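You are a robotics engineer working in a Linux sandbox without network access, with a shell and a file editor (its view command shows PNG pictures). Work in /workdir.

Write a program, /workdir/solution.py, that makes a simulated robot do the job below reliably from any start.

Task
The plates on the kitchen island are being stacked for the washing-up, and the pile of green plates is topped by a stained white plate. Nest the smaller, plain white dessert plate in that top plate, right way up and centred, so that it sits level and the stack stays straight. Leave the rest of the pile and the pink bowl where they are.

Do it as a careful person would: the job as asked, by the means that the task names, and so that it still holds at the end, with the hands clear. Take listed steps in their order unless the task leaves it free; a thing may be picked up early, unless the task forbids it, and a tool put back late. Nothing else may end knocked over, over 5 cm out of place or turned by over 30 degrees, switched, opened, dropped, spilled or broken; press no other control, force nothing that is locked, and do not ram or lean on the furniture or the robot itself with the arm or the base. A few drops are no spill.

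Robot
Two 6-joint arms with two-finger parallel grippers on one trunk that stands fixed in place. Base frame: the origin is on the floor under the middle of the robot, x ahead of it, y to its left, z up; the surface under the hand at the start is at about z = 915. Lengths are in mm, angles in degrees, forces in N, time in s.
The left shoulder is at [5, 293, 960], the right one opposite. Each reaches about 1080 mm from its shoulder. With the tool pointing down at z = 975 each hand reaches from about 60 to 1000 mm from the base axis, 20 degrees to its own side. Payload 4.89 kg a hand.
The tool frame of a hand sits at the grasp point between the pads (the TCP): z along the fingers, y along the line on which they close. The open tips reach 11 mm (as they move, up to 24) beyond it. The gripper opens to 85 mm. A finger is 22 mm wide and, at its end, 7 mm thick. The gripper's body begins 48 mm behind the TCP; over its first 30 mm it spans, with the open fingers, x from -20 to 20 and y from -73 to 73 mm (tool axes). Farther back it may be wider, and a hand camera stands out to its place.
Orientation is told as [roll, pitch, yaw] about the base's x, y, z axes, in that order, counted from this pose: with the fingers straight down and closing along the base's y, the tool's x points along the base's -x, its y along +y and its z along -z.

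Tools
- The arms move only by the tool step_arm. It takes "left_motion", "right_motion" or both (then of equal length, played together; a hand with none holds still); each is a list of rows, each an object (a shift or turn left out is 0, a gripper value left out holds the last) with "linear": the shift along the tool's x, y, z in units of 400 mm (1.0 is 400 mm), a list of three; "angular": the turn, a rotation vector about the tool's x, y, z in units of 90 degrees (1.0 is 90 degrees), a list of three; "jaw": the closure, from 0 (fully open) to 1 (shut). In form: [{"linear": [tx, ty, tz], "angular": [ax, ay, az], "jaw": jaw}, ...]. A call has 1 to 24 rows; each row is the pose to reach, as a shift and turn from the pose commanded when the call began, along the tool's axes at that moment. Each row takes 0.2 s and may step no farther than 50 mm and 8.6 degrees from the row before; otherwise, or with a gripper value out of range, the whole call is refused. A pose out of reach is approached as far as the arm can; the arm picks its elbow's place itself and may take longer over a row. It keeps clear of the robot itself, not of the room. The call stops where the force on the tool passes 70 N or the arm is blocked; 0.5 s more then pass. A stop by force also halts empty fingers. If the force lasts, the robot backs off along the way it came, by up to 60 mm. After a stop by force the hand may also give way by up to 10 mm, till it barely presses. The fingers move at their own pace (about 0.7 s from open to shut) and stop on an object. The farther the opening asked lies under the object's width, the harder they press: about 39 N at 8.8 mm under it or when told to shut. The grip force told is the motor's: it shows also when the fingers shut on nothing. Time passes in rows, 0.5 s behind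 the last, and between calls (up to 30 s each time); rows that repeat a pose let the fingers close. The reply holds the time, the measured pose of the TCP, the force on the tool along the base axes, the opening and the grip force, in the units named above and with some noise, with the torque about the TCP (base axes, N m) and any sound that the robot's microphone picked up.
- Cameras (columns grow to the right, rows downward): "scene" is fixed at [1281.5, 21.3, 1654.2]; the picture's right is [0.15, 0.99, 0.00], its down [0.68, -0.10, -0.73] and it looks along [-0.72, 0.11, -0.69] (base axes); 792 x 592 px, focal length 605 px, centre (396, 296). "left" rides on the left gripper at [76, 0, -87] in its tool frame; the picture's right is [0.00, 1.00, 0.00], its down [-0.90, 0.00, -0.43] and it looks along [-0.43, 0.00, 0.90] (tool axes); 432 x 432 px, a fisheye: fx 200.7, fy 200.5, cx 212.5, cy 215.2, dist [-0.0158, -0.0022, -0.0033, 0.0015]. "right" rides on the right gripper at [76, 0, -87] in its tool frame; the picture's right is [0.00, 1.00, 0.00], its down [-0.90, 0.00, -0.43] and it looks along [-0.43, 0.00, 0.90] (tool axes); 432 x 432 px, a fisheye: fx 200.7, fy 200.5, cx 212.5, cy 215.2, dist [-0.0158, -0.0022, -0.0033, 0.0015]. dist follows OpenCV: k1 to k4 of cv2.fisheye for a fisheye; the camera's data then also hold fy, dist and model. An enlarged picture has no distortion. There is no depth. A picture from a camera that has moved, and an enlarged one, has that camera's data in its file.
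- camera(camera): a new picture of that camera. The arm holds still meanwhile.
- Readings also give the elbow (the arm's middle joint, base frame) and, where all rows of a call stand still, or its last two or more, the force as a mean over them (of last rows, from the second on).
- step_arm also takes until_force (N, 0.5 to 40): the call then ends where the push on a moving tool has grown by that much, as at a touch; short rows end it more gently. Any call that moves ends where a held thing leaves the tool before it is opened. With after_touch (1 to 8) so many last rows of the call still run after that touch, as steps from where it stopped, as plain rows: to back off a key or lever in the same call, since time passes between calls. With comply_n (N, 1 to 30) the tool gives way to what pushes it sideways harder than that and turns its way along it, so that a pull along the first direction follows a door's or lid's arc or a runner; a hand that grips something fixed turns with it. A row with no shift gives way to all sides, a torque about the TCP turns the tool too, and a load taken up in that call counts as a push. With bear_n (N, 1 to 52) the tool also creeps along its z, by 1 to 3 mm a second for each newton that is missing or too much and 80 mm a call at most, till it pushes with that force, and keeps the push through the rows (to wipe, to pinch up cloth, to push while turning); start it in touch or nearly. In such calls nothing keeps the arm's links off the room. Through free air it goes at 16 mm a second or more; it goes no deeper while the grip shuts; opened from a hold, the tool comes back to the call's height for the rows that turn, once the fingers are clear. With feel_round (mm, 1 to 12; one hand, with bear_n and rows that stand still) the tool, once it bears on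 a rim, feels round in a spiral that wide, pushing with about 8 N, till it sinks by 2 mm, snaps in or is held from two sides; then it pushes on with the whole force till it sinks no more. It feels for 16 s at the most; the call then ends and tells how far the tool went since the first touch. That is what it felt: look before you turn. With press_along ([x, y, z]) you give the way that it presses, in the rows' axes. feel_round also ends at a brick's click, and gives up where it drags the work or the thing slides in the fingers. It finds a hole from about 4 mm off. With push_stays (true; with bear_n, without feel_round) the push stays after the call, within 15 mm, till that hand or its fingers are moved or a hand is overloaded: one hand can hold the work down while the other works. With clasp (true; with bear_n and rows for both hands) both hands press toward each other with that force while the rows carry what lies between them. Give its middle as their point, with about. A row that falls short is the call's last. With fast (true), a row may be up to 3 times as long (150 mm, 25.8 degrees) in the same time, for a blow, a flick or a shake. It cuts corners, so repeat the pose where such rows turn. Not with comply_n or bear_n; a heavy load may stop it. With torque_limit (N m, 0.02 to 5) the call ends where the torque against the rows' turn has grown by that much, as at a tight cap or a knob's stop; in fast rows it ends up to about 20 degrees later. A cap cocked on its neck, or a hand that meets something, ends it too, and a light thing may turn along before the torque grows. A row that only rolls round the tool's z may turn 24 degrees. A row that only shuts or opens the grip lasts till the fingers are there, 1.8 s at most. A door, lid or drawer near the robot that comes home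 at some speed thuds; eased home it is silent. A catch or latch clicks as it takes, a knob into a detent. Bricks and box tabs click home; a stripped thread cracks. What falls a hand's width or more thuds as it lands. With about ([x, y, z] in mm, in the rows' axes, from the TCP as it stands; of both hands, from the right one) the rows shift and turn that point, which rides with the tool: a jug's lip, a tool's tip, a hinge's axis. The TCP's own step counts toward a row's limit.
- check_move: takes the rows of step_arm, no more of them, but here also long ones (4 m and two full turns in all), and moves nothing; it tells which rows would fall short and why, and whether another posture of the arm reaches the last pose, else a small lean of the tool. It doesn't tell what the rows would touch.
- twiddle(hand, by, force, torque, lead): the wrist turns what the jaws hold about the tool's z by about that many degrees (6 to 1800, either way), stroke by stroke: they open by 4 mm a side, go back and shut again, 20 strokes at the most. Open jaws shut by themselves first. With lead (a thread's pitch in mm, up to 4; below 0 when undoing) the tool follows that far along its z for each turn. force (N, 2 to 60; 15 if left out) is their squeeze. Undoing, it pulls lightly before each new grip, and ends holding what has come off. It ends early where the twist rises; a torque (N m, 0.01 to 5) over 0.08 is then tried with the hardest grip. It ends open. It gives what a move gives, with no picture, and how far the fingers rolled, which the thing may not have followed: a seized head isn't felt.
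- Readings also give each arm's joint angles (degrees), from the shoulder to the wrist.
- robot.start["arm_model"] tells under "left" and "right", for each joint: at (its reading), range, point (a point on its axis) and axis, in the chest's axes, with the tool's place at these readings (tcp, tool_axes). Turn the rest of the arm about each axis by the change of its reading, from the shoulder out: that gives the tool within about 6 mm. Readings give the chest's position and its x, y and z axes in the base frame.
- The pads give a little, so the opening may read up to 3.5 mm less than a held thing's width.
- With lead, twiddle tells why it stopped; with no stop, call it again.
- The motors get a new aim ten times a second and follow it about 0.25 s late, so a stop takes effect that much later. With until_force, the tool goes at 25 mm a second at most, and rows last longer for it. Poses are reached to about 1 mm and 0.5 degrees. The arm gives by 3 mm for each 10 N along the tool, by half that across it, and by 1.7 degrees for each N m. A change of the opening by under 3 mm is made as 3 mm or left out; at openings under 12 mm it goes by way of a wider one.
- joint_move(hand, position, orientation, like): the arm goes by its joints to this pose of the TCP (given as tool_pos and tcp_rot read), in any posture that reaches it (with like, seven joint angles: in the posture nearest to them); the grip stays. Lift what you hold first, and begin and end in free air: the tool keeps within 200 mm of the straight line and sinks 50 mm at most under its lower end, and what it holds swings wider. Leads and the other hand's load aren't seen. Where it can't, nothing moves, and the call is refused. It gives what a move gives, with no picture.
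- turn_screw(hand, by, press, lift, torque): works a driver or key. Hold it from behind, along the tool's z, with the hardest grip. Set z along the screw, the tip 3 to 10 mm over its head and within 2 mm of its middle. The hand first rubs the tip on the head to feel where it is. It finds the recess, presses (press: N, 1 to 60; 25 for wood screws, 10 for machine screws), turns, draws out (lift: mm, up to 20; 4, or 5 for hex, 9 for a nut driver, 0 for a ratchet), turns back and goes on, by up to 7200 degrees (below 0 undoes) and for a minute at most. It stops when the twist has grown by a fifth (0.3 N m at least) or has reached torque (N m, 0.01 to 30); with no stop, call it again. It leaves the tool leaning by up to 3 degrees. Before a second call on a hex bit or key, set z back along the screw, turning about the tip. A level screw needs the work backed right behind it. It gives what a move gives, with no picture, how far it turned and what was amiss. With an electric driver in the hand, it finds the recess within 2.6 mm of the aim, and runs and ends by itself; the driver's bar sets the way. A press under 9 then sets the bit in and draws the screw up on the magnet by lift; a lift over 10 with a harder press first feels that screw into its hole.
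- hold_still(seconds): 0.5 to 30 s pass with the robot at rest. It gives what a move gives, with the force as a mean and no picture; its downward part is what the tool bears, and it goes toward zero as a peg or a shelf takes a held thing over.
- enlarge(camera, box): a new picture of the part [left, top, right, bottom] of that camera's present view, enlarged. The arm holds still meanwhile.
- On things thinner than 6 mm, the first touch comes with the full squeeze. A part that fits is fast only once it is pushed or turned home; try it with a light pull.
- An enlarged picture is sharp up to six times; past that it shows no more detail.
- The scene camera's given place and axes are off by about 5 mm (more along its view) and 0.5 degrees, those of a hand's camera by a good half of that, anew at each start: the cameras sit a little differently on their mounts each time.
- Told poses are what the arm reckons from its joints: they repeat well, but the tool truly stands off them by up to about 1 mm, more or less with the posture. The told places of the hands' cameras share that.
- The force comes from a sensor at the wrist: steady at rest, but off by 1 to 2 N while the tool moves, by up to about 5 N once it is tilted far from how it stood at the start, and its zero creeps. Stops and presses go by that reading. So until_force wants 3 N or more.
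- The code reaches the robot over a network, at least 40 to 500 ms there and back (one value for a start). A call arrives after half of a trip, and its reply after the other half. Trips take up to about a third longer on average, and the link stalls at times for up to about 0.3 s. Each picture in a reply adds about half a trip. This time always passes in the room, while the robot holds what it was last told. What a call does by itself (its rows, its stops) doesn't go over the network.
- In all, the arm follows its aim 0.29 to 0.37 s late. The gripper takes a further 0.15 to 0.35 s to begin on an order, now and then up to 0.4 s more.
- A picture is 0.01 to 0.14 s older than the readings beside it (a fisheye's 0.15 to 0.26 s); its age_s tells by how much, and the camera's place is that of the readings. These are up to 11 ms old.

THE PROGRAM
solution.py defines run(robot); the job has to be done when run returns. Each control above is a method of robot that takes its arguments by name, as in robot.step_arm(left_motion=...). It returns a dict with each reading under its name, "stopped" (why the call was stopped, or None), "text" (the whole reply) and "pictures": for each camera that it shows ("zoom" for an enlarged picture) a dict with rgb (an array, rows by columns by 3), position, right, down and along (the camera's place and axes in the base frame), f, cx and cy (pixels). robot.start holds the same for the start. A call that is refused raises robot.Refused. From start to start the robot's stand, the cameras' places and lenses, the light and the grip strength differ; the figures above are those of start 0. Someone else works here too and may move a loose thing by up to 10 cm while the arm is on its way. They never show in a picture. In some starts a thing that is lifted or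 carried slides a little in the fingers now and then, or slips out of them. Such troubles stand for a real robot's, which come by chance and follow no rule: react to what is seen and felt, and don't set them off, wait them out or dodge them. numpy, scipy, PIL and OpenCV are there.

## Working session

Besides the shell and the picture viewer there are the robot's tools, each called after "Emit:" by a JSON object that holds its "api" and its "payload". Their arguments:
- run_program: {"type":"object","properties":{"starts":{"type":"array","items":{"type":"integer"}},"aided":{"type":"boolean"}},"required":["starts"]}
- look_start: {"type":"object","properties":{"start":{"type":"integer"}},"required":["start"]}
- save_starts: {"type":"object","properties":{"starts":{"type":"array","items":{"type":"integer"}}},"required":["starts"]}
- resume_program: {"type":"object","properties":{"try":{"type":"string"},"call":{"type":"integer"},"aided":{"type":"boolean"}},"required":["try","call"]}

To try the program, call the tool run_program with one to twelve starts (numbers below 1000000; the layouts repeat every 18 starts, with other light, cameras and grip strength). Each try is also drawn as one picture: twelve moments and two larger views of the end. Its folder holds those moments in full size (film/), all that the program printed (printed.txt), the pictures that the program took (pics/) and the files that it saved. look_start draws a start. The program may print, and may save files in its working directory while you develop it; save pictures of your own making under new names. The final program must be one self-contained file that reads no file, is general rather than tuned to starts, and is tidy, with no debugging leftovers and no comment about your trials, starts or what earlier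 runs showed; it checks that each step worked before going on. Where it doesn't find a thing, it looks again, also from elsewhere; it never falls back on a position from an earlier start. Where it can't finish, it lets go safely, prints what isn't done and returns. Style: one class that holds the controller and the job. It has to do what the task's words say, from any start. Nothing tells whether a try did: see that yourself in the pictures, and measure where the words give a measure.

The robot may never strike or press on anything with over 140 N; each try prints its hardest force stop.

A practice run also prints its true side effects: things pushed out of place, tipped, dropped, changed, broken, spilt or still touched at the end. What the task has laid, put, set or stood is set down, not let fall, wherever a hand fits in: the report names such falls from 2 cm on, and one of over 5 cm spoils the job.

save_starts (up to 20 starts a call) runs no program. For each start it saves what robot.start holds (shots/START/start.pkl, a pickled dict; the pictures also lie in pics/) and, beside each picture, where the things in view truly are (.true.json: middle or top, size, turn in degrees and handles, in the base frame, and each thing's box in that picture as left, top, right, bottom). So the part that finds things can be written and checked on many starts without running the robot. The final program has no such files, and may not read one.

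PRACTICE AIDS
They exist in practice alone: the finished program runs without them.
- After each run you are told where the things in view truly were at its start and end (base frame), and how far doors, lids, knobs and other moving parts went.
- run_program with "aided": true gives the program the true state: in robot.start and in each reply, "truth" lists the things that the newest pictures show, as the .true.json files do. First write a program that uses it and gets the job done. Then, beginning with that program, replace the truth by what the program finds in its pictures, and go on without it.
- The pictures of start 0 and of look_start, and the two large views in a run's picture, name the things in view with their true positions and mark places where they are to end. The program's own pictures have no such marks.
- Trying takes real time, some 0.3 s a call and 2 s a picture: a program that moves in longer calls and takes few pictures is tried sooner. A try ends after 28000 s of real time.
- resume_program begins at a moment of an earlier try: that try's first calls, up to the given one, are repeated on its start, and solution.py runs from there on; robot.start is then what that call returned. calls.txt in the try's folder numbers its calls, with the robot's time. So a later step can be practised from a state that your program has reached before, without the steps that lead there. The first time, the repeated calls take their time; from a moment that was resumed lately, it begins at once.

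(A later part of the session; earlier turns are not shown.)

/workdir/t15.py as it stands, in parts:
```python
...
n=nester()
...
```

Emit:
{"api": "run_program", "payload": {"starts": [31337,45012,58123,67890,71234,88881,123456,234567,345679,456790,567901,678912]}}

```text
start 31337: the program ran to its end; ended at 61 s after 46 calls; force stops 0; side effects: none; picture: runs/024_start31337/film.png
truly, at the start (base frame, mm): snack plate middle [933.0, 198.0, 976.0], turned -135.0 degrees; lunch plate top [721.0, -42.0, 940.0], turned -135.0 degrees; lunch plate middle [721.0, -42.0, 945.0], turned -135.0 degrees; side plate middle [721.0, -42.0, 940.0], turned -135.0 degrees; side plate middle [721.0, -42.0, 935.0], turned -135.0 degrees; side plate middle [721.0, -42.0, 930.0], turned -135.0 degrees; side plate middle [721.0, -42.0, 925.0], turned -135.0 degrees
truly, at the end (base frame, mm): snack plate middle [719.0, -40.0, 950.0], turned -136.0 degrees; lunch plate top [721.0, -42.0, 940.0], turned -135.0 degrees; lunch plate middle [721.0, -42.0, 945.0], turned -135.0 degrees; side plate middle [721.0, -42.0, 940.0], turned -135.0 degrees; side plate middle [721.0, -42.0, 935.0], turned -135.0 degrees; side plate middle [721.0, -42.0, 930.0], turned -135.0 degrees; side plate middle [721.0, -42.0, 925.0], turned -135.0 degrees; pen middle [877.0, -141.0, 919.0], turned -60.0 degrees; cereal bowl middle [933.0, 198.0, 946.0], turned -135.0 degrees
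Done: the plate is nested 2.8 mm off centre, tilted 0.6 degrees.

start 45012: the program ran to its end; ended at 68 s after 46 calls; force stops 0; side effects: none; picture: runs/024_start45012/film.png
truly, at the start (base frame, mm): snack plate middle [898.0, 163.0, 976.0], turned -135.0 degrees; lunch plate top [686.0, -78.0, 940.0], turned -135.0 degrees; lunch plate middle [686.0, -78.0, 945.0], turned -135.0 degrees; side plate middle [686.0, -78.0, 940.0], turned -135.0 degrees; side plate middle [686.0, -78.0, 935.0], turned -135.0 degrees; side plate middle [686.0, -78.0, 930.0], turned -135.0 degrees; side plate middle [686.0, -78.0, 925.0], turned -135.0 degrees; pen middle [841.0, -177.0, 919.0], turned -60.0 degrees
truly, at the end (base frame, mm): snack plate middle [687.0, -79.0, 950.0], turned -135.0 degrees; lunch plate top [686.0, -78.0, 940.0], turned -135.0 degrees; lunch plate middle [686.0, -78.0, 945.0], turned -135.0 degrees; side plate middle [686.0, -78.0, 940.0], turned -135.0 degrees; side plate middle [686.0, -78.0, 935.0], turned -135.0 degrees; side plate middle [686.0, -78.0, 930.0], turned -135.0 degrees; side plate middle [686.0, -78.0, 925.0], turned -135.0 degrees; pen middle [841.0, -177.0, 919.0], turned -60.0 degrees; cereal bowl middle [898.0, 163.0, 946.0], turned -135.0 degrees
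Done: the plate is nested 1.1 mm off centre, tilted 0.4 degrees.

start 58123: the program ran to its end; ended at 63 s after 46 calls; force stops 0; side effects: none; picture: runs/024_start58123/film.png
truly, at the start (base frame, mm): snack plate middle [898.0, 163.0, 976.0], turned -135.0 degrees; lunch plate top [686.0, -78.0, 940.0], turned -135.0 degrees; lunch plate middle [686.0, -78.0, 945.0], turned -135.0 degrees; side plate middle [686.0, -78.0, 940.0], turned -135.0 degrees; side plate middle [686.0, -78.0, 935.0], turned -135.0 degrees; side plate middle [686.0, -78.0, 930.0], turned -135.0 degrees; side plate middle [686.0, -78.0, 925.0], turned -135.0 degrees; cereal bowl middle [898.0, 163.0, 946.0], turned -135.0 degrees
truly, at the end (base frame, mm): snack plate middle [687.0, -78.0, 950.0], turned -135.0 degrees; lunch plate top [686.0, -78.0, 940.0], turned -135.0 degrees; lunch plate middle [686.0, -78.0, 945.0], turned -135.0 degrees; side plate middle [686.0, -78.0, 940.0], turned -135.0 degrees; side plate middle [686.0, -78.0, 935.0], turned -135.0 degrees; side plate middle [686.0, -78.0, 930.0], turned -135.0 degrees; side plate middle [686.0, -78.0, 925.0], turned -135.0 degrees; pen middle [841.0, -177.0, 919.0], turned -60.0 degrees; cereal bowl middle [898.0, 163.0, 946.0], turned -135.0 degrees
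Done: the plate is nested 1.0 mm off centre, tilted 0.7 degrees.

start 67890: the program ran to its end; ended at 75 s after 46 calls; force stops 0; side effects: none; picture: runs/024_start67890/film.png
truly, at the start (base frame, mm): snack plate middle [898.0, 163.0, 976.0], turned -135.0 degrees; lunch plate top [686.0, -78.0, 940.0], turned -135.0 degrees; lunch plate middle [686.0, -78.0, 945.0], turned -135.0 degrees; side plate middle [686.0, -78.0, 940.0], turned -135.0 degrees; side plate middle [686.0, -78.0, 935.0], turned -135.0 degrees; side plate middle [686.0, -78.0, 930.0], turned -135.0 degrees; side plate middle [686.0, -78.0, 925.0], turned -135.0 degrees
truly, at the end (base frame, mm): snack plate middle [685.0, -76.0, 950.0], turned -135.0 degrees; lunch plate top [686.0, -78.0, 940.0], turned -135.0 degrees; lunch plate middle [686.0, -78.0, 945.0], turned -135.0 degrees; side plate middle [686.0, -78.0, 940.0], turned -135.0 degrees; side plate middle [686.0, -78.0, 935.0], turned -135.0 degrees; side plate middle [686.0, -78.0, 930.0], turned -135.0 degrees; side plate middle [686.0, -78.0, 925.0], turned -135.0 degrees; pen middle [841.0, -177.0, 919.0], turned -60.0 degrees; cereal bowl middle [898.0, 163.0, 946.0], turned -135.0 degrees
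Done: the plate is nested 1.5 mm off centre, tilted 0.3 degrees.

start 71234: the program ran to its end; ended at 71 s after 46 calls; force stops 0; side effects: none; picture: runs/024_start71234/film.png
truly, at the start (base frame, mm): snack plate middle [969.0, 163.0, 976.0], turned -135.0 degrees; lunch plate top [757.0, -78.0, 940.0], turned -135.0 degrees; lunch plate middle [757.0, -78.0, 945.0], turned -135.0 degrees; side plate middle [757.0, -78.0, 940.0], turned -135.0 degrees; side plate middle [757.0, -78.0, 935.0], turned -135.0 degrees; side plate middle [757.0, -78.0, 930.0], turned -135.0 degrees; side plate middle [757.0, -78.0, 925.0], turned -135.0 degrees
truly, at the end (base frame, mm): snack plate middle [754.0, -75.0, 950.0], turned -136.0 degrees; lunch plate top [756.0, -77.0, 940.0], turned -135.0 degrees; lunch plate middle [757.0, -77.0, 945.0], turned -135.0 degrees; side plate middle [757.0, -78.0, 940.0], turned -135.0 degrees; side plate middle [757.0, -78.0, 935.0], turned -135.0 degrees; side plate middle [757.0, -78.0, 930.0], turned -135.0 degrees; side plate middle [757.0, -78.0, 925.0], turned -135.0 degrees; pen middle [912.0, -177.0, 919.0], turned -60.0 degrees; cereal bowl middle [969.0, 163.0, 946.0], turned -135.0 degrees
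Done: the plate is nested 2.9 mm off centre, tilted 0.2 degrees.

start 88881: the program ran to its end; ended at 63 s after 46 calls; force stops 0; side effects: none; picture: runs/024_start88881/film.png
truly, at the start (base frame, mm): snack plate middle [933.0, 127.0, 976.0], turned -135.0 degrees; lunch plate top [721.0, -113.0, 940.0], turned -135.0 degrees
truly, at the end (base frame, mm): snack plate middle [720.0, -111.0, 950.0], turned -135.0 degrees; lunch plate top [721.0, -113.0, 940.0], turned -135.0 degrees; lunch plate middle [721.0, -113.0, 945.0], turned -135.0 degrees; side plate middle [721.0, -113.0, 940.0], turned -135.0 degrees; side plate middle [721.0, -113.0, 935.0], turned -135.0 degrees; side plate middle [721.0, -113.0, 930.0], turned -135.0 degrees; side plate middle [721.0, -113.0, 925.0], turned -135.0 degrees; pen middle [877.0, -212.0, 919.0], turned -60.0 degrees; cereal bowl middle [933.0, 127.0, 946.0], turned -135.0 degrees
Done: the plate is nested 1.8 mm off centre, tilted 0.3 degrees.

start 123456: the program ran to its end; ended at 66 s after 46 calls; force stops 0; side effects: none; picture: runs/024_start123456/film.png
truly, at the start (base frame, mm): snack plate middle [898.0, 163.0, 976.0], turned -135.0 degrees; lunch plate top [686.0, -78.0, 940.0], turned -135.0 degrees
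truly, at the end (base frame, mm): snack plate middle [685.0, -75.0, 950.0], turned -135.0 degrees; lunch plate top [686.0, -78.0, 940.0], turned -135.0 degrees; lunch plate middle [686.0, -78.0, 945.0], turned -135.0 degrees; side plate middle [686.0, -78.0, 940.0], turned -135.0 degrees; side plate middle [686.0, -78.0, 935.0], turned -135.0 degrees; side plate middle [686.0, -78.0, 930.0], turned -135.0 degrees; side plate middle [686.0, -78.0, 925.0], turned -135.0 degrees; pen middle [841.0, -177.0, 919.0], turned -60.0 degrees; cereal bowl middle [898.0, 163.0, 946.0], turned -135.0 degrees
Done: the plate is nested 2.1 mm off centre, tilted 0.2 degrees.

start 234567: the program ran to its end; ended at 62 s after 46 calls; force stops 0; side effects: none; picture: runs/024_start234567/film.png
truly, at the start (base frame, mm): snack plate middle [898.0, 163.0, 976.0], turned -135.0 degrees; lunch plate top [686.0, -78.0, 940.0], turned -135.0 degrees; lunch plate middle [686.0, -78.0, 945.0], turned -135.0 degrees; side plate middle [686.0, -78.0, 940.0], turned -135.0 degrees; cereal bowl middle [898.0, 163.0, 946.0], turned -135.0 degrees; side plate middle [686.0, -78.0, 935.0], turned -135.0 degrees; side plate middle [686.0, -78.0, 930.0], turned -135.0 degrees; side plate middle [686.0, -78.0, 925.0], turned -135.0 degrees
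truly, at the end (base frame, mm): snack plate middle [686.0, -77.0, 950.0], turned -135.0 degrees; lunch plate top [686.0, -78.0, 940.0], turned -135.0 degrees; lunch plate middle [686.0, -78.0, 945.0], turned -135.0 degrees; side plate middle [686.0, -78.0, 940.0], turned -135.0 degrees; side plate middle [686.0, -78.0, 935.0], turned -135.0 degrees; side plate middle [686.0, -78.0, 930.0], turned -135.0 degrees; side plate middle [686.0, -78.0, 925.0], turned -135.0 degrees; pen middle [841.0, -177.0, 919.0], turned -60.0 degrees; cereal bowl middle [898.0, 163.0, 946.0], turned -135.0 degrees
Done: the plate is nested 0.5 mm off centre, tilted 0.3 degrees.

start 345679: the program ran to its end; ended at 79 s after 46 calls; force stops 0; side effects: none; picture: runs/024_start345679/film.png
truly, at the start (base frame, mm): snack plate middle [933.0, 198.0, 976.0], turned -135.0 degrees; lunch plate top [721.0, -42.0, 940.0], turned -135.0 degrees; lunch plate middle [721.0, -42.0, 945.0], turned -135.0 degrees; side plate middle [721.0, -42.0, 940.0], turned -135.0 degrees; side plate middle [721.0, -42.0, 935.0], turned -135.0 degrees; side plate middle [721.0, -42.0, 930.0], turned -135.0 degrees; side plate middle [721.0, -42.0, 925.0], turned -135.0 degrees
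truly, at the end (base frame, mm): snack plate middle [723.0, -43.0, 950.0], turned -136.0 degrees; lunch plate top [721.0, -42.0, 940.0], turned -135.0 degrees; lunch plate middle [721.0, -42.0, 945.0], turned -135.0 degrees; side plate middle [721.0, -42.0, 940.0], turned -135.0 degrees; side plate middle [721.0, -42.0, 935.0], turned -135.0 degrees; side plate middle [721.0, -42.0, 930.0], turned -135.0 degrees; side plate middle [721.0, -42.0, 925.0], turned -135.0 degrees; pen middle [877.0, -141.0, 919.0], turned -60.0 degrees; cereal bowl middle [933.0, 198.0, 946.0], turned -135.0 degrees
Done: the plate is nested 1.4 mm off centre, tilted 0.4 degrees.

start 456790: the program ran to its end; ended at 66 s after 46 calls; force stops 0; side effects: none; picture: runs/024_start456790/film.png
truly, at the start (base frame, mm): snack plate middle [969.0, 163.0, 976.0], turned -135.0 degrees; lunch plate top [757.0, -78.0, 940.0], turned -135.0 degrees; lunch plate middle [757.0, -78.0, 945.0], turned -135.0 degrees; side plate middle [757.0, -78.0, 940.0], turned -135.0 degrees; side plate middle [757.0, -78.0, 935.0], turned -135.0 degrees; side plate middle [757.0, -78.0, 930.0], turned -135.0 degrees; side plate middle [757.0, -78.0, 925.0], turned -135.0 degrees
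truly, at the end (base frame, mm): snack plate middle [756.0, -76.0, 950.0], turned -135.0 degrees; lunch plate top [757.0, -78.0, 940.0], turned -135.0 degrees; lunch plate middle [757.0, -78.0, 945.0], turned -135.0 degrees; side plate middle [757.0, -78.0, 940.0], turned -135.0 degrees; side plate middle [757.0, -78.0, 935.0], turned -135.0 degrees; side plate middle [757.0, -78.0, 930.0], turned -135.0 degrees; side plate middle [757.0, -78.0, 925.0], turned -135.0 degrees; pen middle [912.0, -177.0, 919.0], turned -60.0 degrees; cereal bowl middle [969.0, 163.0, 946.0], turned -135.0 degrees
Done: the plate is nested 1.6 mm off centre, tilted 0.2 degrees.

start 567901: the program ran to its end; ended at 63 s after 46 calls; force stops 0; side effects: none; picture: runs/024_start567901/film.png
truly, at the start (base frame, mm): snack plate middle [898.0, 163.0, 976.0], turned -135.0 degrees; lunch plate top [686.0, -78.0, 940.0], turned -135.0 degrees; lunch plate middle [686.0, -78.0, 945.0], turned -135.0 degrees; side plate middle [686.0, -78.0, 940.0], turned -135.0 degrees; side plate middle [686.0, -78.0, 935.0], turned -135.0 degrees; side plate middle [686.0, -78.0, 930.0], turned -135.0 degrees
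truly, at the end (base frame, mm): snack plate middle [684.0, -76.0, 950.0], turned -135.0 degrees; lunch plate top [686.0, -78.0, 940.0], turned -135.0 degrees; lunch plate middle [686.0, -78.0, 945.0], turned -135.0 degrees; side plate middle [686.0, -78.0, 940.0], turned -135.0 degrees; side plate middle [686.0, -78.0, 935.0], turned -135.0 degrees; side plate middle [686.0, -78.0, 930.0], turned -135.0 degrees; side plate middle [686.0, -78.0, 925.0], turned -135.0 degrees; pen middle [841.0, -177.0, 919.0], turned -60.0 degrees; cereal bowl middle [898.0, 163.0, 946.0], turned -135.0 degrees
Done: the plate is nested 2.8 mm off centre, tilted 0.3 degrees.

start 678912: the program ran to its end; ended at 66 s after 46 calls; force stops 0; side effects: none; picture: runs/024_start678912/film.png
truly, at the start (base frame, mm): snack plate middle [933.0, 127.0, 976.0], turned -135.0 degrees; lunch plate top [721.0, -113.0, 940.0], turned -135.0 degrees; lunch plate middle [721.0, -113.0, 945.0], turned -135.0 degrees; side plate middle [721.0, -113.0, 940.0], turned -135.0 degrees; side plate middle [721.0, -113.0, 935.0], turned -135.0 degrees
truly, at the end (base frame, mm): snack plate middle [721.0, -112.0, 950.0], turned -135.0 degrees; lunch plate top [721.0, -113.0, 940.0], turned -135.0 degrees; lunch plate middle [721.0, -113.0, 945.0], turned -135.0 degrees; side plate middle [721.0, -113.0, 940.0], turned -135.0 degrees; side plate middle [721.0, -113.0, 935.0], turned -135.0 degrees; side plate middle [721.0, -113.0, 930.0], turned -135.0 degrees; side plate middle [721.0, -113.0, 925.0], turned -135.0 degrees; pen middle [877.0, -212.0, 919.0], turned -60.0 degrees; cereal bowl middle [933.0, 127.0, 946.0], turned -135.0 degrees
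Done: the plate is nested 0.5 mm off centre, tilted 0.1 degrees.
```

Emit:
{"api": "run_program", "payload": {"starts": [900,901,902,903,904,905,906,907,908,909,910,911]}}

```text
start 900: the program ran to its end; ended at 61 s after 46 calls; force stops 0; side effects: none; picture: runs/025_start900/film.png
truly, at the start (base frame, mm): snack plate middle [969.0, 163.0, 976.0], turned -135.0 degrees; lunch plate top [757.0, -78.0, 940.0], turned -135.0 degrees; lunch plate middle [757.0, -78.0, 945.0], turned -135.0 degrees; side plate middle [757.0, -78.0, 940.0], turned -135.0 degrees; side plate middle [757.0, -78.0, 935.0], turned -135.0 degrees; side plate middle [757.0, -78.0, 930.0], turned -135.0 degrees; side plate middle [757.0, -78.0, 925.0], turned -135.0 degrees
truly, at the end (base frame, mm): snack plate middle [757.0, -77.0, 950.0], turned -135.0 degrees; lunch plate top [756.0, -78.0, 940.0], turned -135.0 degrees; lunch plate middle [756.0, -78.0, 945.0], turned -135.0 degrees; side plate middle [757.0, -78.0, 940.0], turned -135.0 degrees; side plate middle [757.0, -78.0, 935.0], turned -135.0 degrees; side plate middle [757.0, -78.0, 930.0], turned -135.0 degrees; side plate middle [757.0, -78.0, 925.0], turned -135.0 degrees; pen middle [912.0, -177.0, 919.0], turned -60.0 degrees; cereal bowl middle [969.0, 163.0, 946.0], turned -135.0 degrees
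Done: the plate is nested 0.6 mm off centre, tilted 0.5 degrees.

start 901: the program ran to its end; ended at 70 s after 46 calls; force stops 0; side effects: none; picture: runs/025_start901/film.png
truly, at the start (base frame, mm): snack plate middle [898.0, 163.0, 976.0], turned -135.0 degrees; lunch plate top [686.0, -78.0, 940.0], turned -135.0 degrees; lunch plate middle [686.0, -78.0, 945.0], turned -135.0 degrees; side plate middle [686.0, -78.0, 940.0], turned -135.0 degrees; side plate middle [686.0, -78.0, 935.0], turned -135.0 degrees; side plate middle [686.0, -78.0, 930.0], turned -135.0 degrees; side plate middle [686.0, -78.0, 925.0], turned -135.0 degrees
truly, at the end (base frame, mm): snack plate middle [687.0, -78.0, 950.0], turned -135.0 degrees; lunch plate top [686.0, -78.0, 940.0], turned -135.0 degrees; lunch plate middle [686.0, -78.0, 945.0], turned -135.0 degrees; side plate middle [686.0, -78.0, 940.0], turned -135.0 degrees; side plate middle [686.0, -78.0, 935.0], turned -135.0 degrees; side plate middle [686.0, -78.0, 930.0], turned -135.0 degrees; side plate middle [686.0, -78.0, 925.0], turned -135.0 degrees; pen middle [841.0, -177.0, 919.0], turned -60.0 degrees; cereal bowl middle [898.0, 163.0, 946.0], turned -135.0 degrees
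Done: the plate is nested 1.3 mm off centre, tilted 0.2 degrees.

start 902: the program ran to its end; ended at 85 s after 53 calls; force stops 0; side effects: none; picture: runs/025_start902/film.png
truly, at the start (base frame, mm): snack plate middle [933.0, 127.0, 976.0], turned -135.0 degrees; lunch plate top [721.0, -113.0, 940.0], turned -135.0 degrees; lunch plate middle [721.0, -113.0, 945.0], turned -135.0 degrees; side plate middle [721.0, -113.0, 940.0], turned -135.0 degrees; side plate middle [721.0, -113.0, 935.0], turned -135.0 degrees; side plate middle [721.0, -113.0, 930.0], turned -135.0 degrees; side plate middle [721.0, -113.0, 925.0], turned -135.0 degrees
truly, at the end (base frame, mm): snack plate middle [720.0, -112.0, 950.0], turned -135.0 degrees; lunch plate top [721.0, -113.0, 940.0], turned -135.0 degrees; lunch plate middle [721.0, -113.0, 945.0], turned -135.0 degrees; side plate middle [721.0, -113.0, 940.0], turned -135.0 degrees; side plate middle [721.0, -113.0, 935.0], turned -135.0 degrees; side plate middle [721.0, -113.0, 930.0], turned -135.0 degrees; side plate middle [721.0, -113.0, 925.0], turned -135.0 degrees; pen middle [877.0, -212.0, 919.0], turned -60.0 degrees; cereal bowl middle [933.0, 127.0, 946.0], turned -135.0 degrees
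Done: the plate is nested 1.2 mm off centre, tilted 0.3 degrees.

start 903: the program ran to its end; ended at 76 s after 46 calls; force stops 0; side effects: none; picture: runs/025_start903/film.png
truly, at the start (base frame, mm): snack plate middle [933.0, 198.0, 976.0], turned -135.0 degrees; lunch plate top [721.0, -42.0, 940.0], turned -135.0 degrees
truly, at the end (base frame, mm): snack plate middle [718.0, -40.0, 950.0], turned -135.0 degrees; lunch plate top [721.0, -42.0, 940.0], turned -135.0 degrees; lunch plate middle [721.0, -42.0, 945.0], turned -135.0 degrees; side plate middle [721.0, -42.0, 940.0], turned -135.0 degrees; side plate middle [721.0, -42.0, 935.0], turned -135.0 degrees; side plate middle [721.0, -42.0, 930.0], turned -135.0 degrees; side plate middle [721.0, -42.0, 925.0], turned -135.0 degrees; pen middle [877.0, -141.0, 919.0], turned -60.0 degrees; cereal bowl middle [933.0, 198.0, 946.0], turned -135.0 degrees
Done: the plate is nested 3.5 mm off centre, tilted 0.3 degrees.

start 904: the program ran to its end; ended at 73 s after 53 calls; force stops 0; side effects: none; picture: runs/025_start904/film.png
truly, at the start (base frame, mm): snack plate middle [969.0, 163.0, 976.0], turned -135.0 degrees; lunch plate top [757.0, -78.0, 940.0], turned -135.0 degrees; lunch plate middle [757.0, -78.0, 945.0], turned -135.0 degrees; side plate middle [757.0, -78.0, 940.0], turned -135.0 degrees; side plate middle [757.0, -78.0, 935.0], turned -135.0 degrees; side plate middle [757.0, -78.0, 930.0], turned -135.0 degrees; side plate middle [757.0, -78.0, 925.0], turned -135.0 degrees
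truly, at the end (base frame, mm): snack plate middle [756.0, -76.0, 950.0], turned -135.0 degrees; lunch plate top [757.0, -78.0, 940.0], turned -135.0 degrees; lunch plate middle [757.0, -78.0, 945.0], turned -135.0 degrees; side plate middle [757.0, -78.0, 940.0], turned -135.0 degrees; side plate middle [757.0, -78.0, 935.0], turned -135.0 degrees; side plate middle [757.0, -78.0, 930.0], turned -135.0 degrees; side plate middle [757.0, -78.0, 925.0], turned -135.0 degrees; pen middle [912.0, -177.0, 919.0], turned -60.0 degrees; cereal bowl middle [968.0, 163.0, 946.0], turned -134.0 degrees
Done: the plate is nested 1.7 mm off centre, tilted 0.3 degrees.

start 905: the program ran to its end; ended at 70 s after 53 calls; force stops 0; side effects: none; picture: runs/025_start905/film.png
truly, at the start (base frame, mm): snack plate middle [898.0, 163.0, 976.0], turned -135.0 degrees; lunch plate top [686.0, -78.0, 940.0], turned -135.0 degrees; lunch plate middle [686.0, -78.0, 945.0], turned -135.0 degrees; side plate middle [686.0, -78.0, 940.0], turned -135.0 degrees; side plate middle [686.0, -78.0, 935.0], turned -135.0 degrees; side plate middle [686.0, -78.0, 930.0], turned -135.0 degrees; side plate middle [686.0, -78.0, 925.0], turned -135.0 degrees
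truly, at the end (base frame, mm): snack plate middle [685.0, -78.0, 950.0], turned -135.0 degrees; lunch plate top [686.0, -78.0, 940.0], turned -135.0 degrees; lunch plate middle [686.0, -78.0, 945.0], turned -135.0 degrees; side plate middle [686.0, -78.0, 940.0], turned -135.0 degrees; side plate middle [686.0, -78.0, 935.0], turned -135.0 degrees; side plate middle [686.0, -78.0, 930.0], turned -135.0 degrees; side plate middle [686.0, -78.0, 925.0], turned -135.0 degrees; pen middle [841.0, -177.0, 919.0], turned -60.0 degrees; cereal bowl middle [898.0, 163.0, 946.0], turned -135.0 degrees
Done: the plate is nested 0.4 mm off centre, tilted 0.3 degrees.

start 906: the program ran to its end; ended at 64 s after 46 calls; force stops 0; side effects: none; picture: runs/025_start906/film.png
truly, at the start (base frame, mm): snack plate middle [933.0, 127.0, 976.0], turned -135.0 degrees; lunch plate top [721.0, -113.0, 940.0], turned -135.0 degrees; lunch plate middle [721.0, -113.0, 945.0], turned -135.0 degrees; side plate middle [721.0, -113.0, 940.0], turned -135.0 degrees; side plate middle [721.0, -113.0, 935.0], turned -135.0 degrees; side plate middle [721.0, -113.0, 930.0], turned -135.0 degrees; side plate middle [721.0, -113.0, 925.0], turned -135.0 degrees
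truly, at the end (base frame, mm): snack plate middle [720.0, -112.0, 950.0], turned -135.0 degrees; lunch plate top [721.0, -113.0, 940.0], turned -135.0 degrees; lunch plate middle [721.0, -113.0, 945.0], turned -135.0 degrees; side plate middle [721.0, -113.0, 940.0], turned -135.0 degrees; side plate middle [721.0, -113.0, 935.0], turned -135.0 degrees; side plate middle [721.0, -113.0, 930.0], turned -135.0 degrees; side plate middle [721.0, -113.0, 925.0], turned -135.0 degrees; pen middle [877.0, -212.0, 919.0], turned -60.0 degrees; cereal bowl middle [933.0, 127.0, 946.0], turned -135.0 degrees
Done: the plate is nested 1.0 mm off centre, tilted 0.7 degrees.

start 907: the program ran to its end; ended at 65 s after 46 calls; force stops 0; side effects: none; picture: runs/025_start907/film.png
truly, at the start (base frame, mm): snack plate middle [933.0, 198.0, 976.0], turned -135.0 degrees; lunch plate top [721.0, -42.0, 940.0], turned -135.0 degrees
truly, at the end (base frame, mm): snack plate middle [721.0, -42.0, 950.0], turned -135.0 degrees; lunch plate top [721.0, -42.0, 940.0], turned -135.0 degrees; lunch plate middle [721.0, -42.0, 945.0], turned -135.0 degrees; side plate middle [721.0, -42.0, 940.0], turned -135.0 degrees; side plate middle [721.0, -42.0, 935.0], turned -135.0 degrees; side plate middle [721.0, -42.0, 930.0], turned -135.0 degrees; side plate middle [721.0, -42.0, 925.0], turned -135.0 degrees; pen middle [877.0, -141.0, 919.0], turned -60.0 degrees; cereal bowl middle [933.0, 198.0, 946.0], turned -135.0 degrees
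Done: the plate is nested 0.1 mm off centre, tilted 0.2 degrees.

start 908: the program ran to its end; ended at 66 s after 46 calls; force stops 0; side effects: none; picture: runs/025_start908/film.png
truly, at the start (base frame, mm): snack plate middle [969.0, 163.0, 976.0], turned -135.0 degrees; lunch plate top [757.0, -78.0, 940.0], turned -135.0 degrees; lunch plate middle [757.0, -78.0, 945.0], turned -135.0 degrees; side plate middle [757.0, -78.0, 940.0], turned -135.0 degrees; side plate middle [757.0, -78.0, 935.0], turned -135.0 degrees; side plate middle [757.0, -78.0, 930.0], turned -135.0 degrees; side plate middle [757.0, -78.0, 925.0], turned -135.0 degrees
truly, at the end (base frame, mm): snack plate middle [756.0, -76.0, 950.0], turned -135.0 degrees; lunch plate top [757.0, -78.0, 940.0], turned -135.0 degrees; lunch plate middle [757.0, -78.0, 945.0], turned -135.0 degrees; side plate middle [757.0, -78.0, 940.0], turned -135.0 degrees; side plate middle [757.0, -78.0, 935.0], turned -135.0 degrees; side plate middle [757.0, -78.0, 930.0], turned -135.0 degrees; side plate middle [757.0, -78.0, 925.0], turned -135.0 degrees; pen middle [912.0, -177.0, 919.0], turned -60.0 degrees; cereal bowl middle [969.0, 163.0, 946.0], turned -135.0 degrees
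Done: the plate is nested 1.3 mm off centre, tilted 0.3 degrees.

start 909: the program ran to its end; ended at 65 s after 46 calls; force stops 0; side effects: none; picture: runs/025_start909/film.png
truly, at the start (base frame, mm): snack plate middle [898.0, 163.0, 976.0], turned -135.0 degrees; lunch plate top [686.0, -78.0, 940.0], turned -135.0 degrees; lunch plate middle [686.0, -78.0, 945.0], turned -135.0 degrees; side plate middle [686.0, -78.0, 940.0], turned -135.0 degrees; side plate middle [686.0, -78.0, 935.0], turned -135.0 degrees; side plate middle [686.0, -78.0, 930.0], turned -135.0 degrees; side plate middle [686.0, -78.0, 925.0], turned -135.0 degrees
truly, at the end (base frame, mm): snack plate middle [686.0, -78.0, 950.0], turned -135.0 degrees; lunch plate top [686.0, -78.0, 940.0], turned -135.0 degrees; lunch plate middle [686.0, -78.0, 945.0], turned -135.0 degrees; side plate middle [686.0, -78.0, 940.0], turned -135.0 degrees; side plate middle [686.0, -78.0, 935.0], turned -135.0 degrees; side plate middle [686.0, -78.0, 930.0], turned -135.0 degrees; side plate middle [686.0, -78.0, 925.0], turned -135.0 degrees; pen middle [841.0, -177.0, 919.0], turned -60.0 degrees; cereal bowl middle [898.0, 163.0, 946.0], turned -135.0 degrees
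Done: the plate is nested 0.7 mm off centre, tilted 0.2 degrees.

start 910: the program ran to its end; ended at 61 s after 46 calls; force stops 0; side effects: none; picture: runs/025_start910/film.png
truly, at the start (base frame, mm): snack plate middle [933.0, 127.0, 976.0], turned -135.0 degrees; lunch plate top [721.0, -113.0, 940.0], turned -135.0 degrees
truly, at the end (base frame, mm): snack plate middle [720.0, -111.0, 950.0], turned -135.0 degrees; lunch plate top [721.0, -113.0, 940.0], turned -135.0 degrees; lunch plate middle [721.0, -113.0, 945.0], turned -135.0 degrees; side plate middle [721.0, -113.0, 940.0], turned -135.0 degrees; side plate middle [721.0, -113.0, 935.0], turned -135.0 degrees; side plate middle [721.0, -113.0, 930.0], turned -135.0 degrees; side plate middle [721.0, -113.0, 925.0], turned -135.0 degrees; pen middle [877.0, -212.0, 919.0], turned -60.0 degrees; cereal bowl middle [933.0, 127.0, 946.0], turned -135.0 degrees
Done: the plate is nested 2.4 mm off centre, tilted 0.6 degrees.

start 911: the program ran to its end; ended at 61 s after 46 calls; force stops 0; side effects: none; picture: runs/025_start911/film.png
truly, at the start (base frame, mm): snack plate middle [933.0, 198.0, 976.0], turned -135.0 degrees; lunch plate top [721.0, -42.0, 940.0], turned -135.0 degrees; lunch plate middle [721.0, -42.0, 945.0], turned -135.0 degrees; side plate middle [721.0, -42.0, 940.0], turned -135.0 degrees; side plate middle [721.0, -42.0, 935.0], turned -135.0 degrees; side plate middle [721.0, -42.0, 930.0], turned -135.0 degrees; side plate middle [721.0, -42.0, 925.0], turned -135.0 degrees
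truly, at the end (base frame, mm): snack plate middle [721.0, -42.0, 950.0], turned -135.0 degrees; lunch plate top [721.0, -42.0, 940.0], turned -135.0 degrees; lunch plate middle [721.0, -42.0, 945.0], turned -135.0 degrees; side plate middle [721.0, -42.0, 940.0], turned -135.0 degrees; side plate middle [721.0, -42.0, 935.0], turned -135.0 degrees; side plate middle [721.0, -42.0, 930.0], turned -135.0 degrees; side plate middle [721.0, -42.0, 925.0], turned -135.0 degrees; pen middle [877.0, -141.0, 919.0], turned -60.0 degrees; cereal bowl middle [933.0, 198.0, 946.0], turned -135.0 degrees
Done: the plate is nested 0.7 mm off centre, tilted 0.3 degrees.
```

View /workdir/runs/025_start904/film.png

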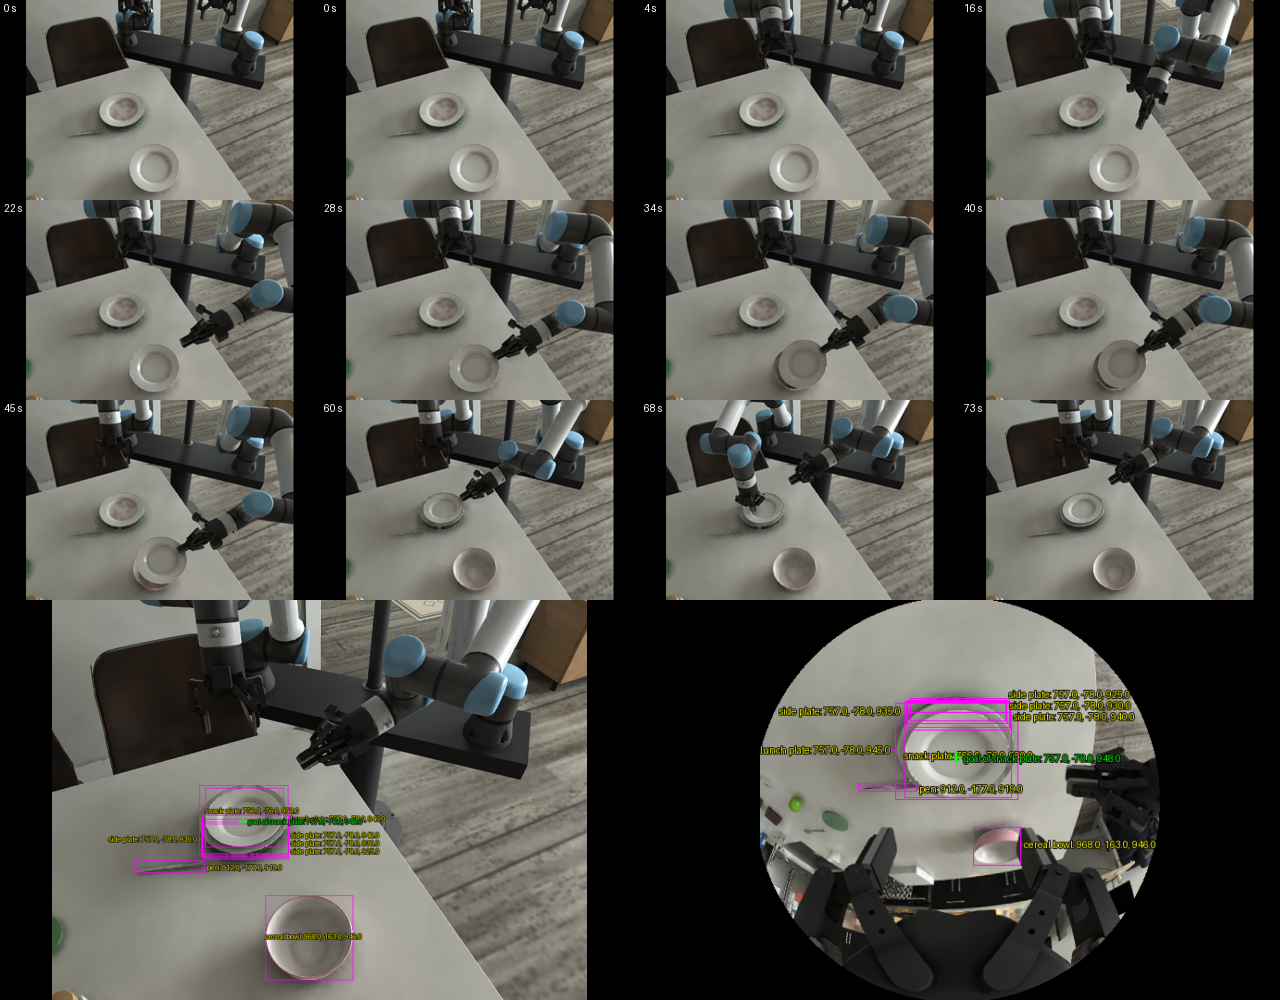

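```bash
cd /workdir && cmp core.py solution.py && cmp solution.py runs/025_start911/solution.py && echo same; python3 - <<'E'
import ast,re
src=open('/workdir/solution.py').read(); t=ast.parse(src)
names=[n.id for a in t.body if isinstance(a,ast.Assign) for n in ast.walk(a.targets[0]) if isinstance(n,ast.Name)]
names+=[f.name for f in ast.walk(t) if isinstance(f,ast.FunctionDef)]
print('unused:',[n for n in names if len(re.findall(r'\b'+n+r'\b',src))<2]); print(re.findall(r'print\(.*',src)); print(max(map(len,src.splitlines())))
E
```

```text
same
unused: ['__init__']
['print(f"Setback: {trouble}.")', 'print("Not done: the dessert plate is not known to sit centred and level in the top plate.")', 'print(f"Done: the plate is nested {distance:.1f} mm off centre, tilted {tilt(plate):.1f} degrees.")', 'print(f"Setback while letting go: {trouble}.")']
118
```

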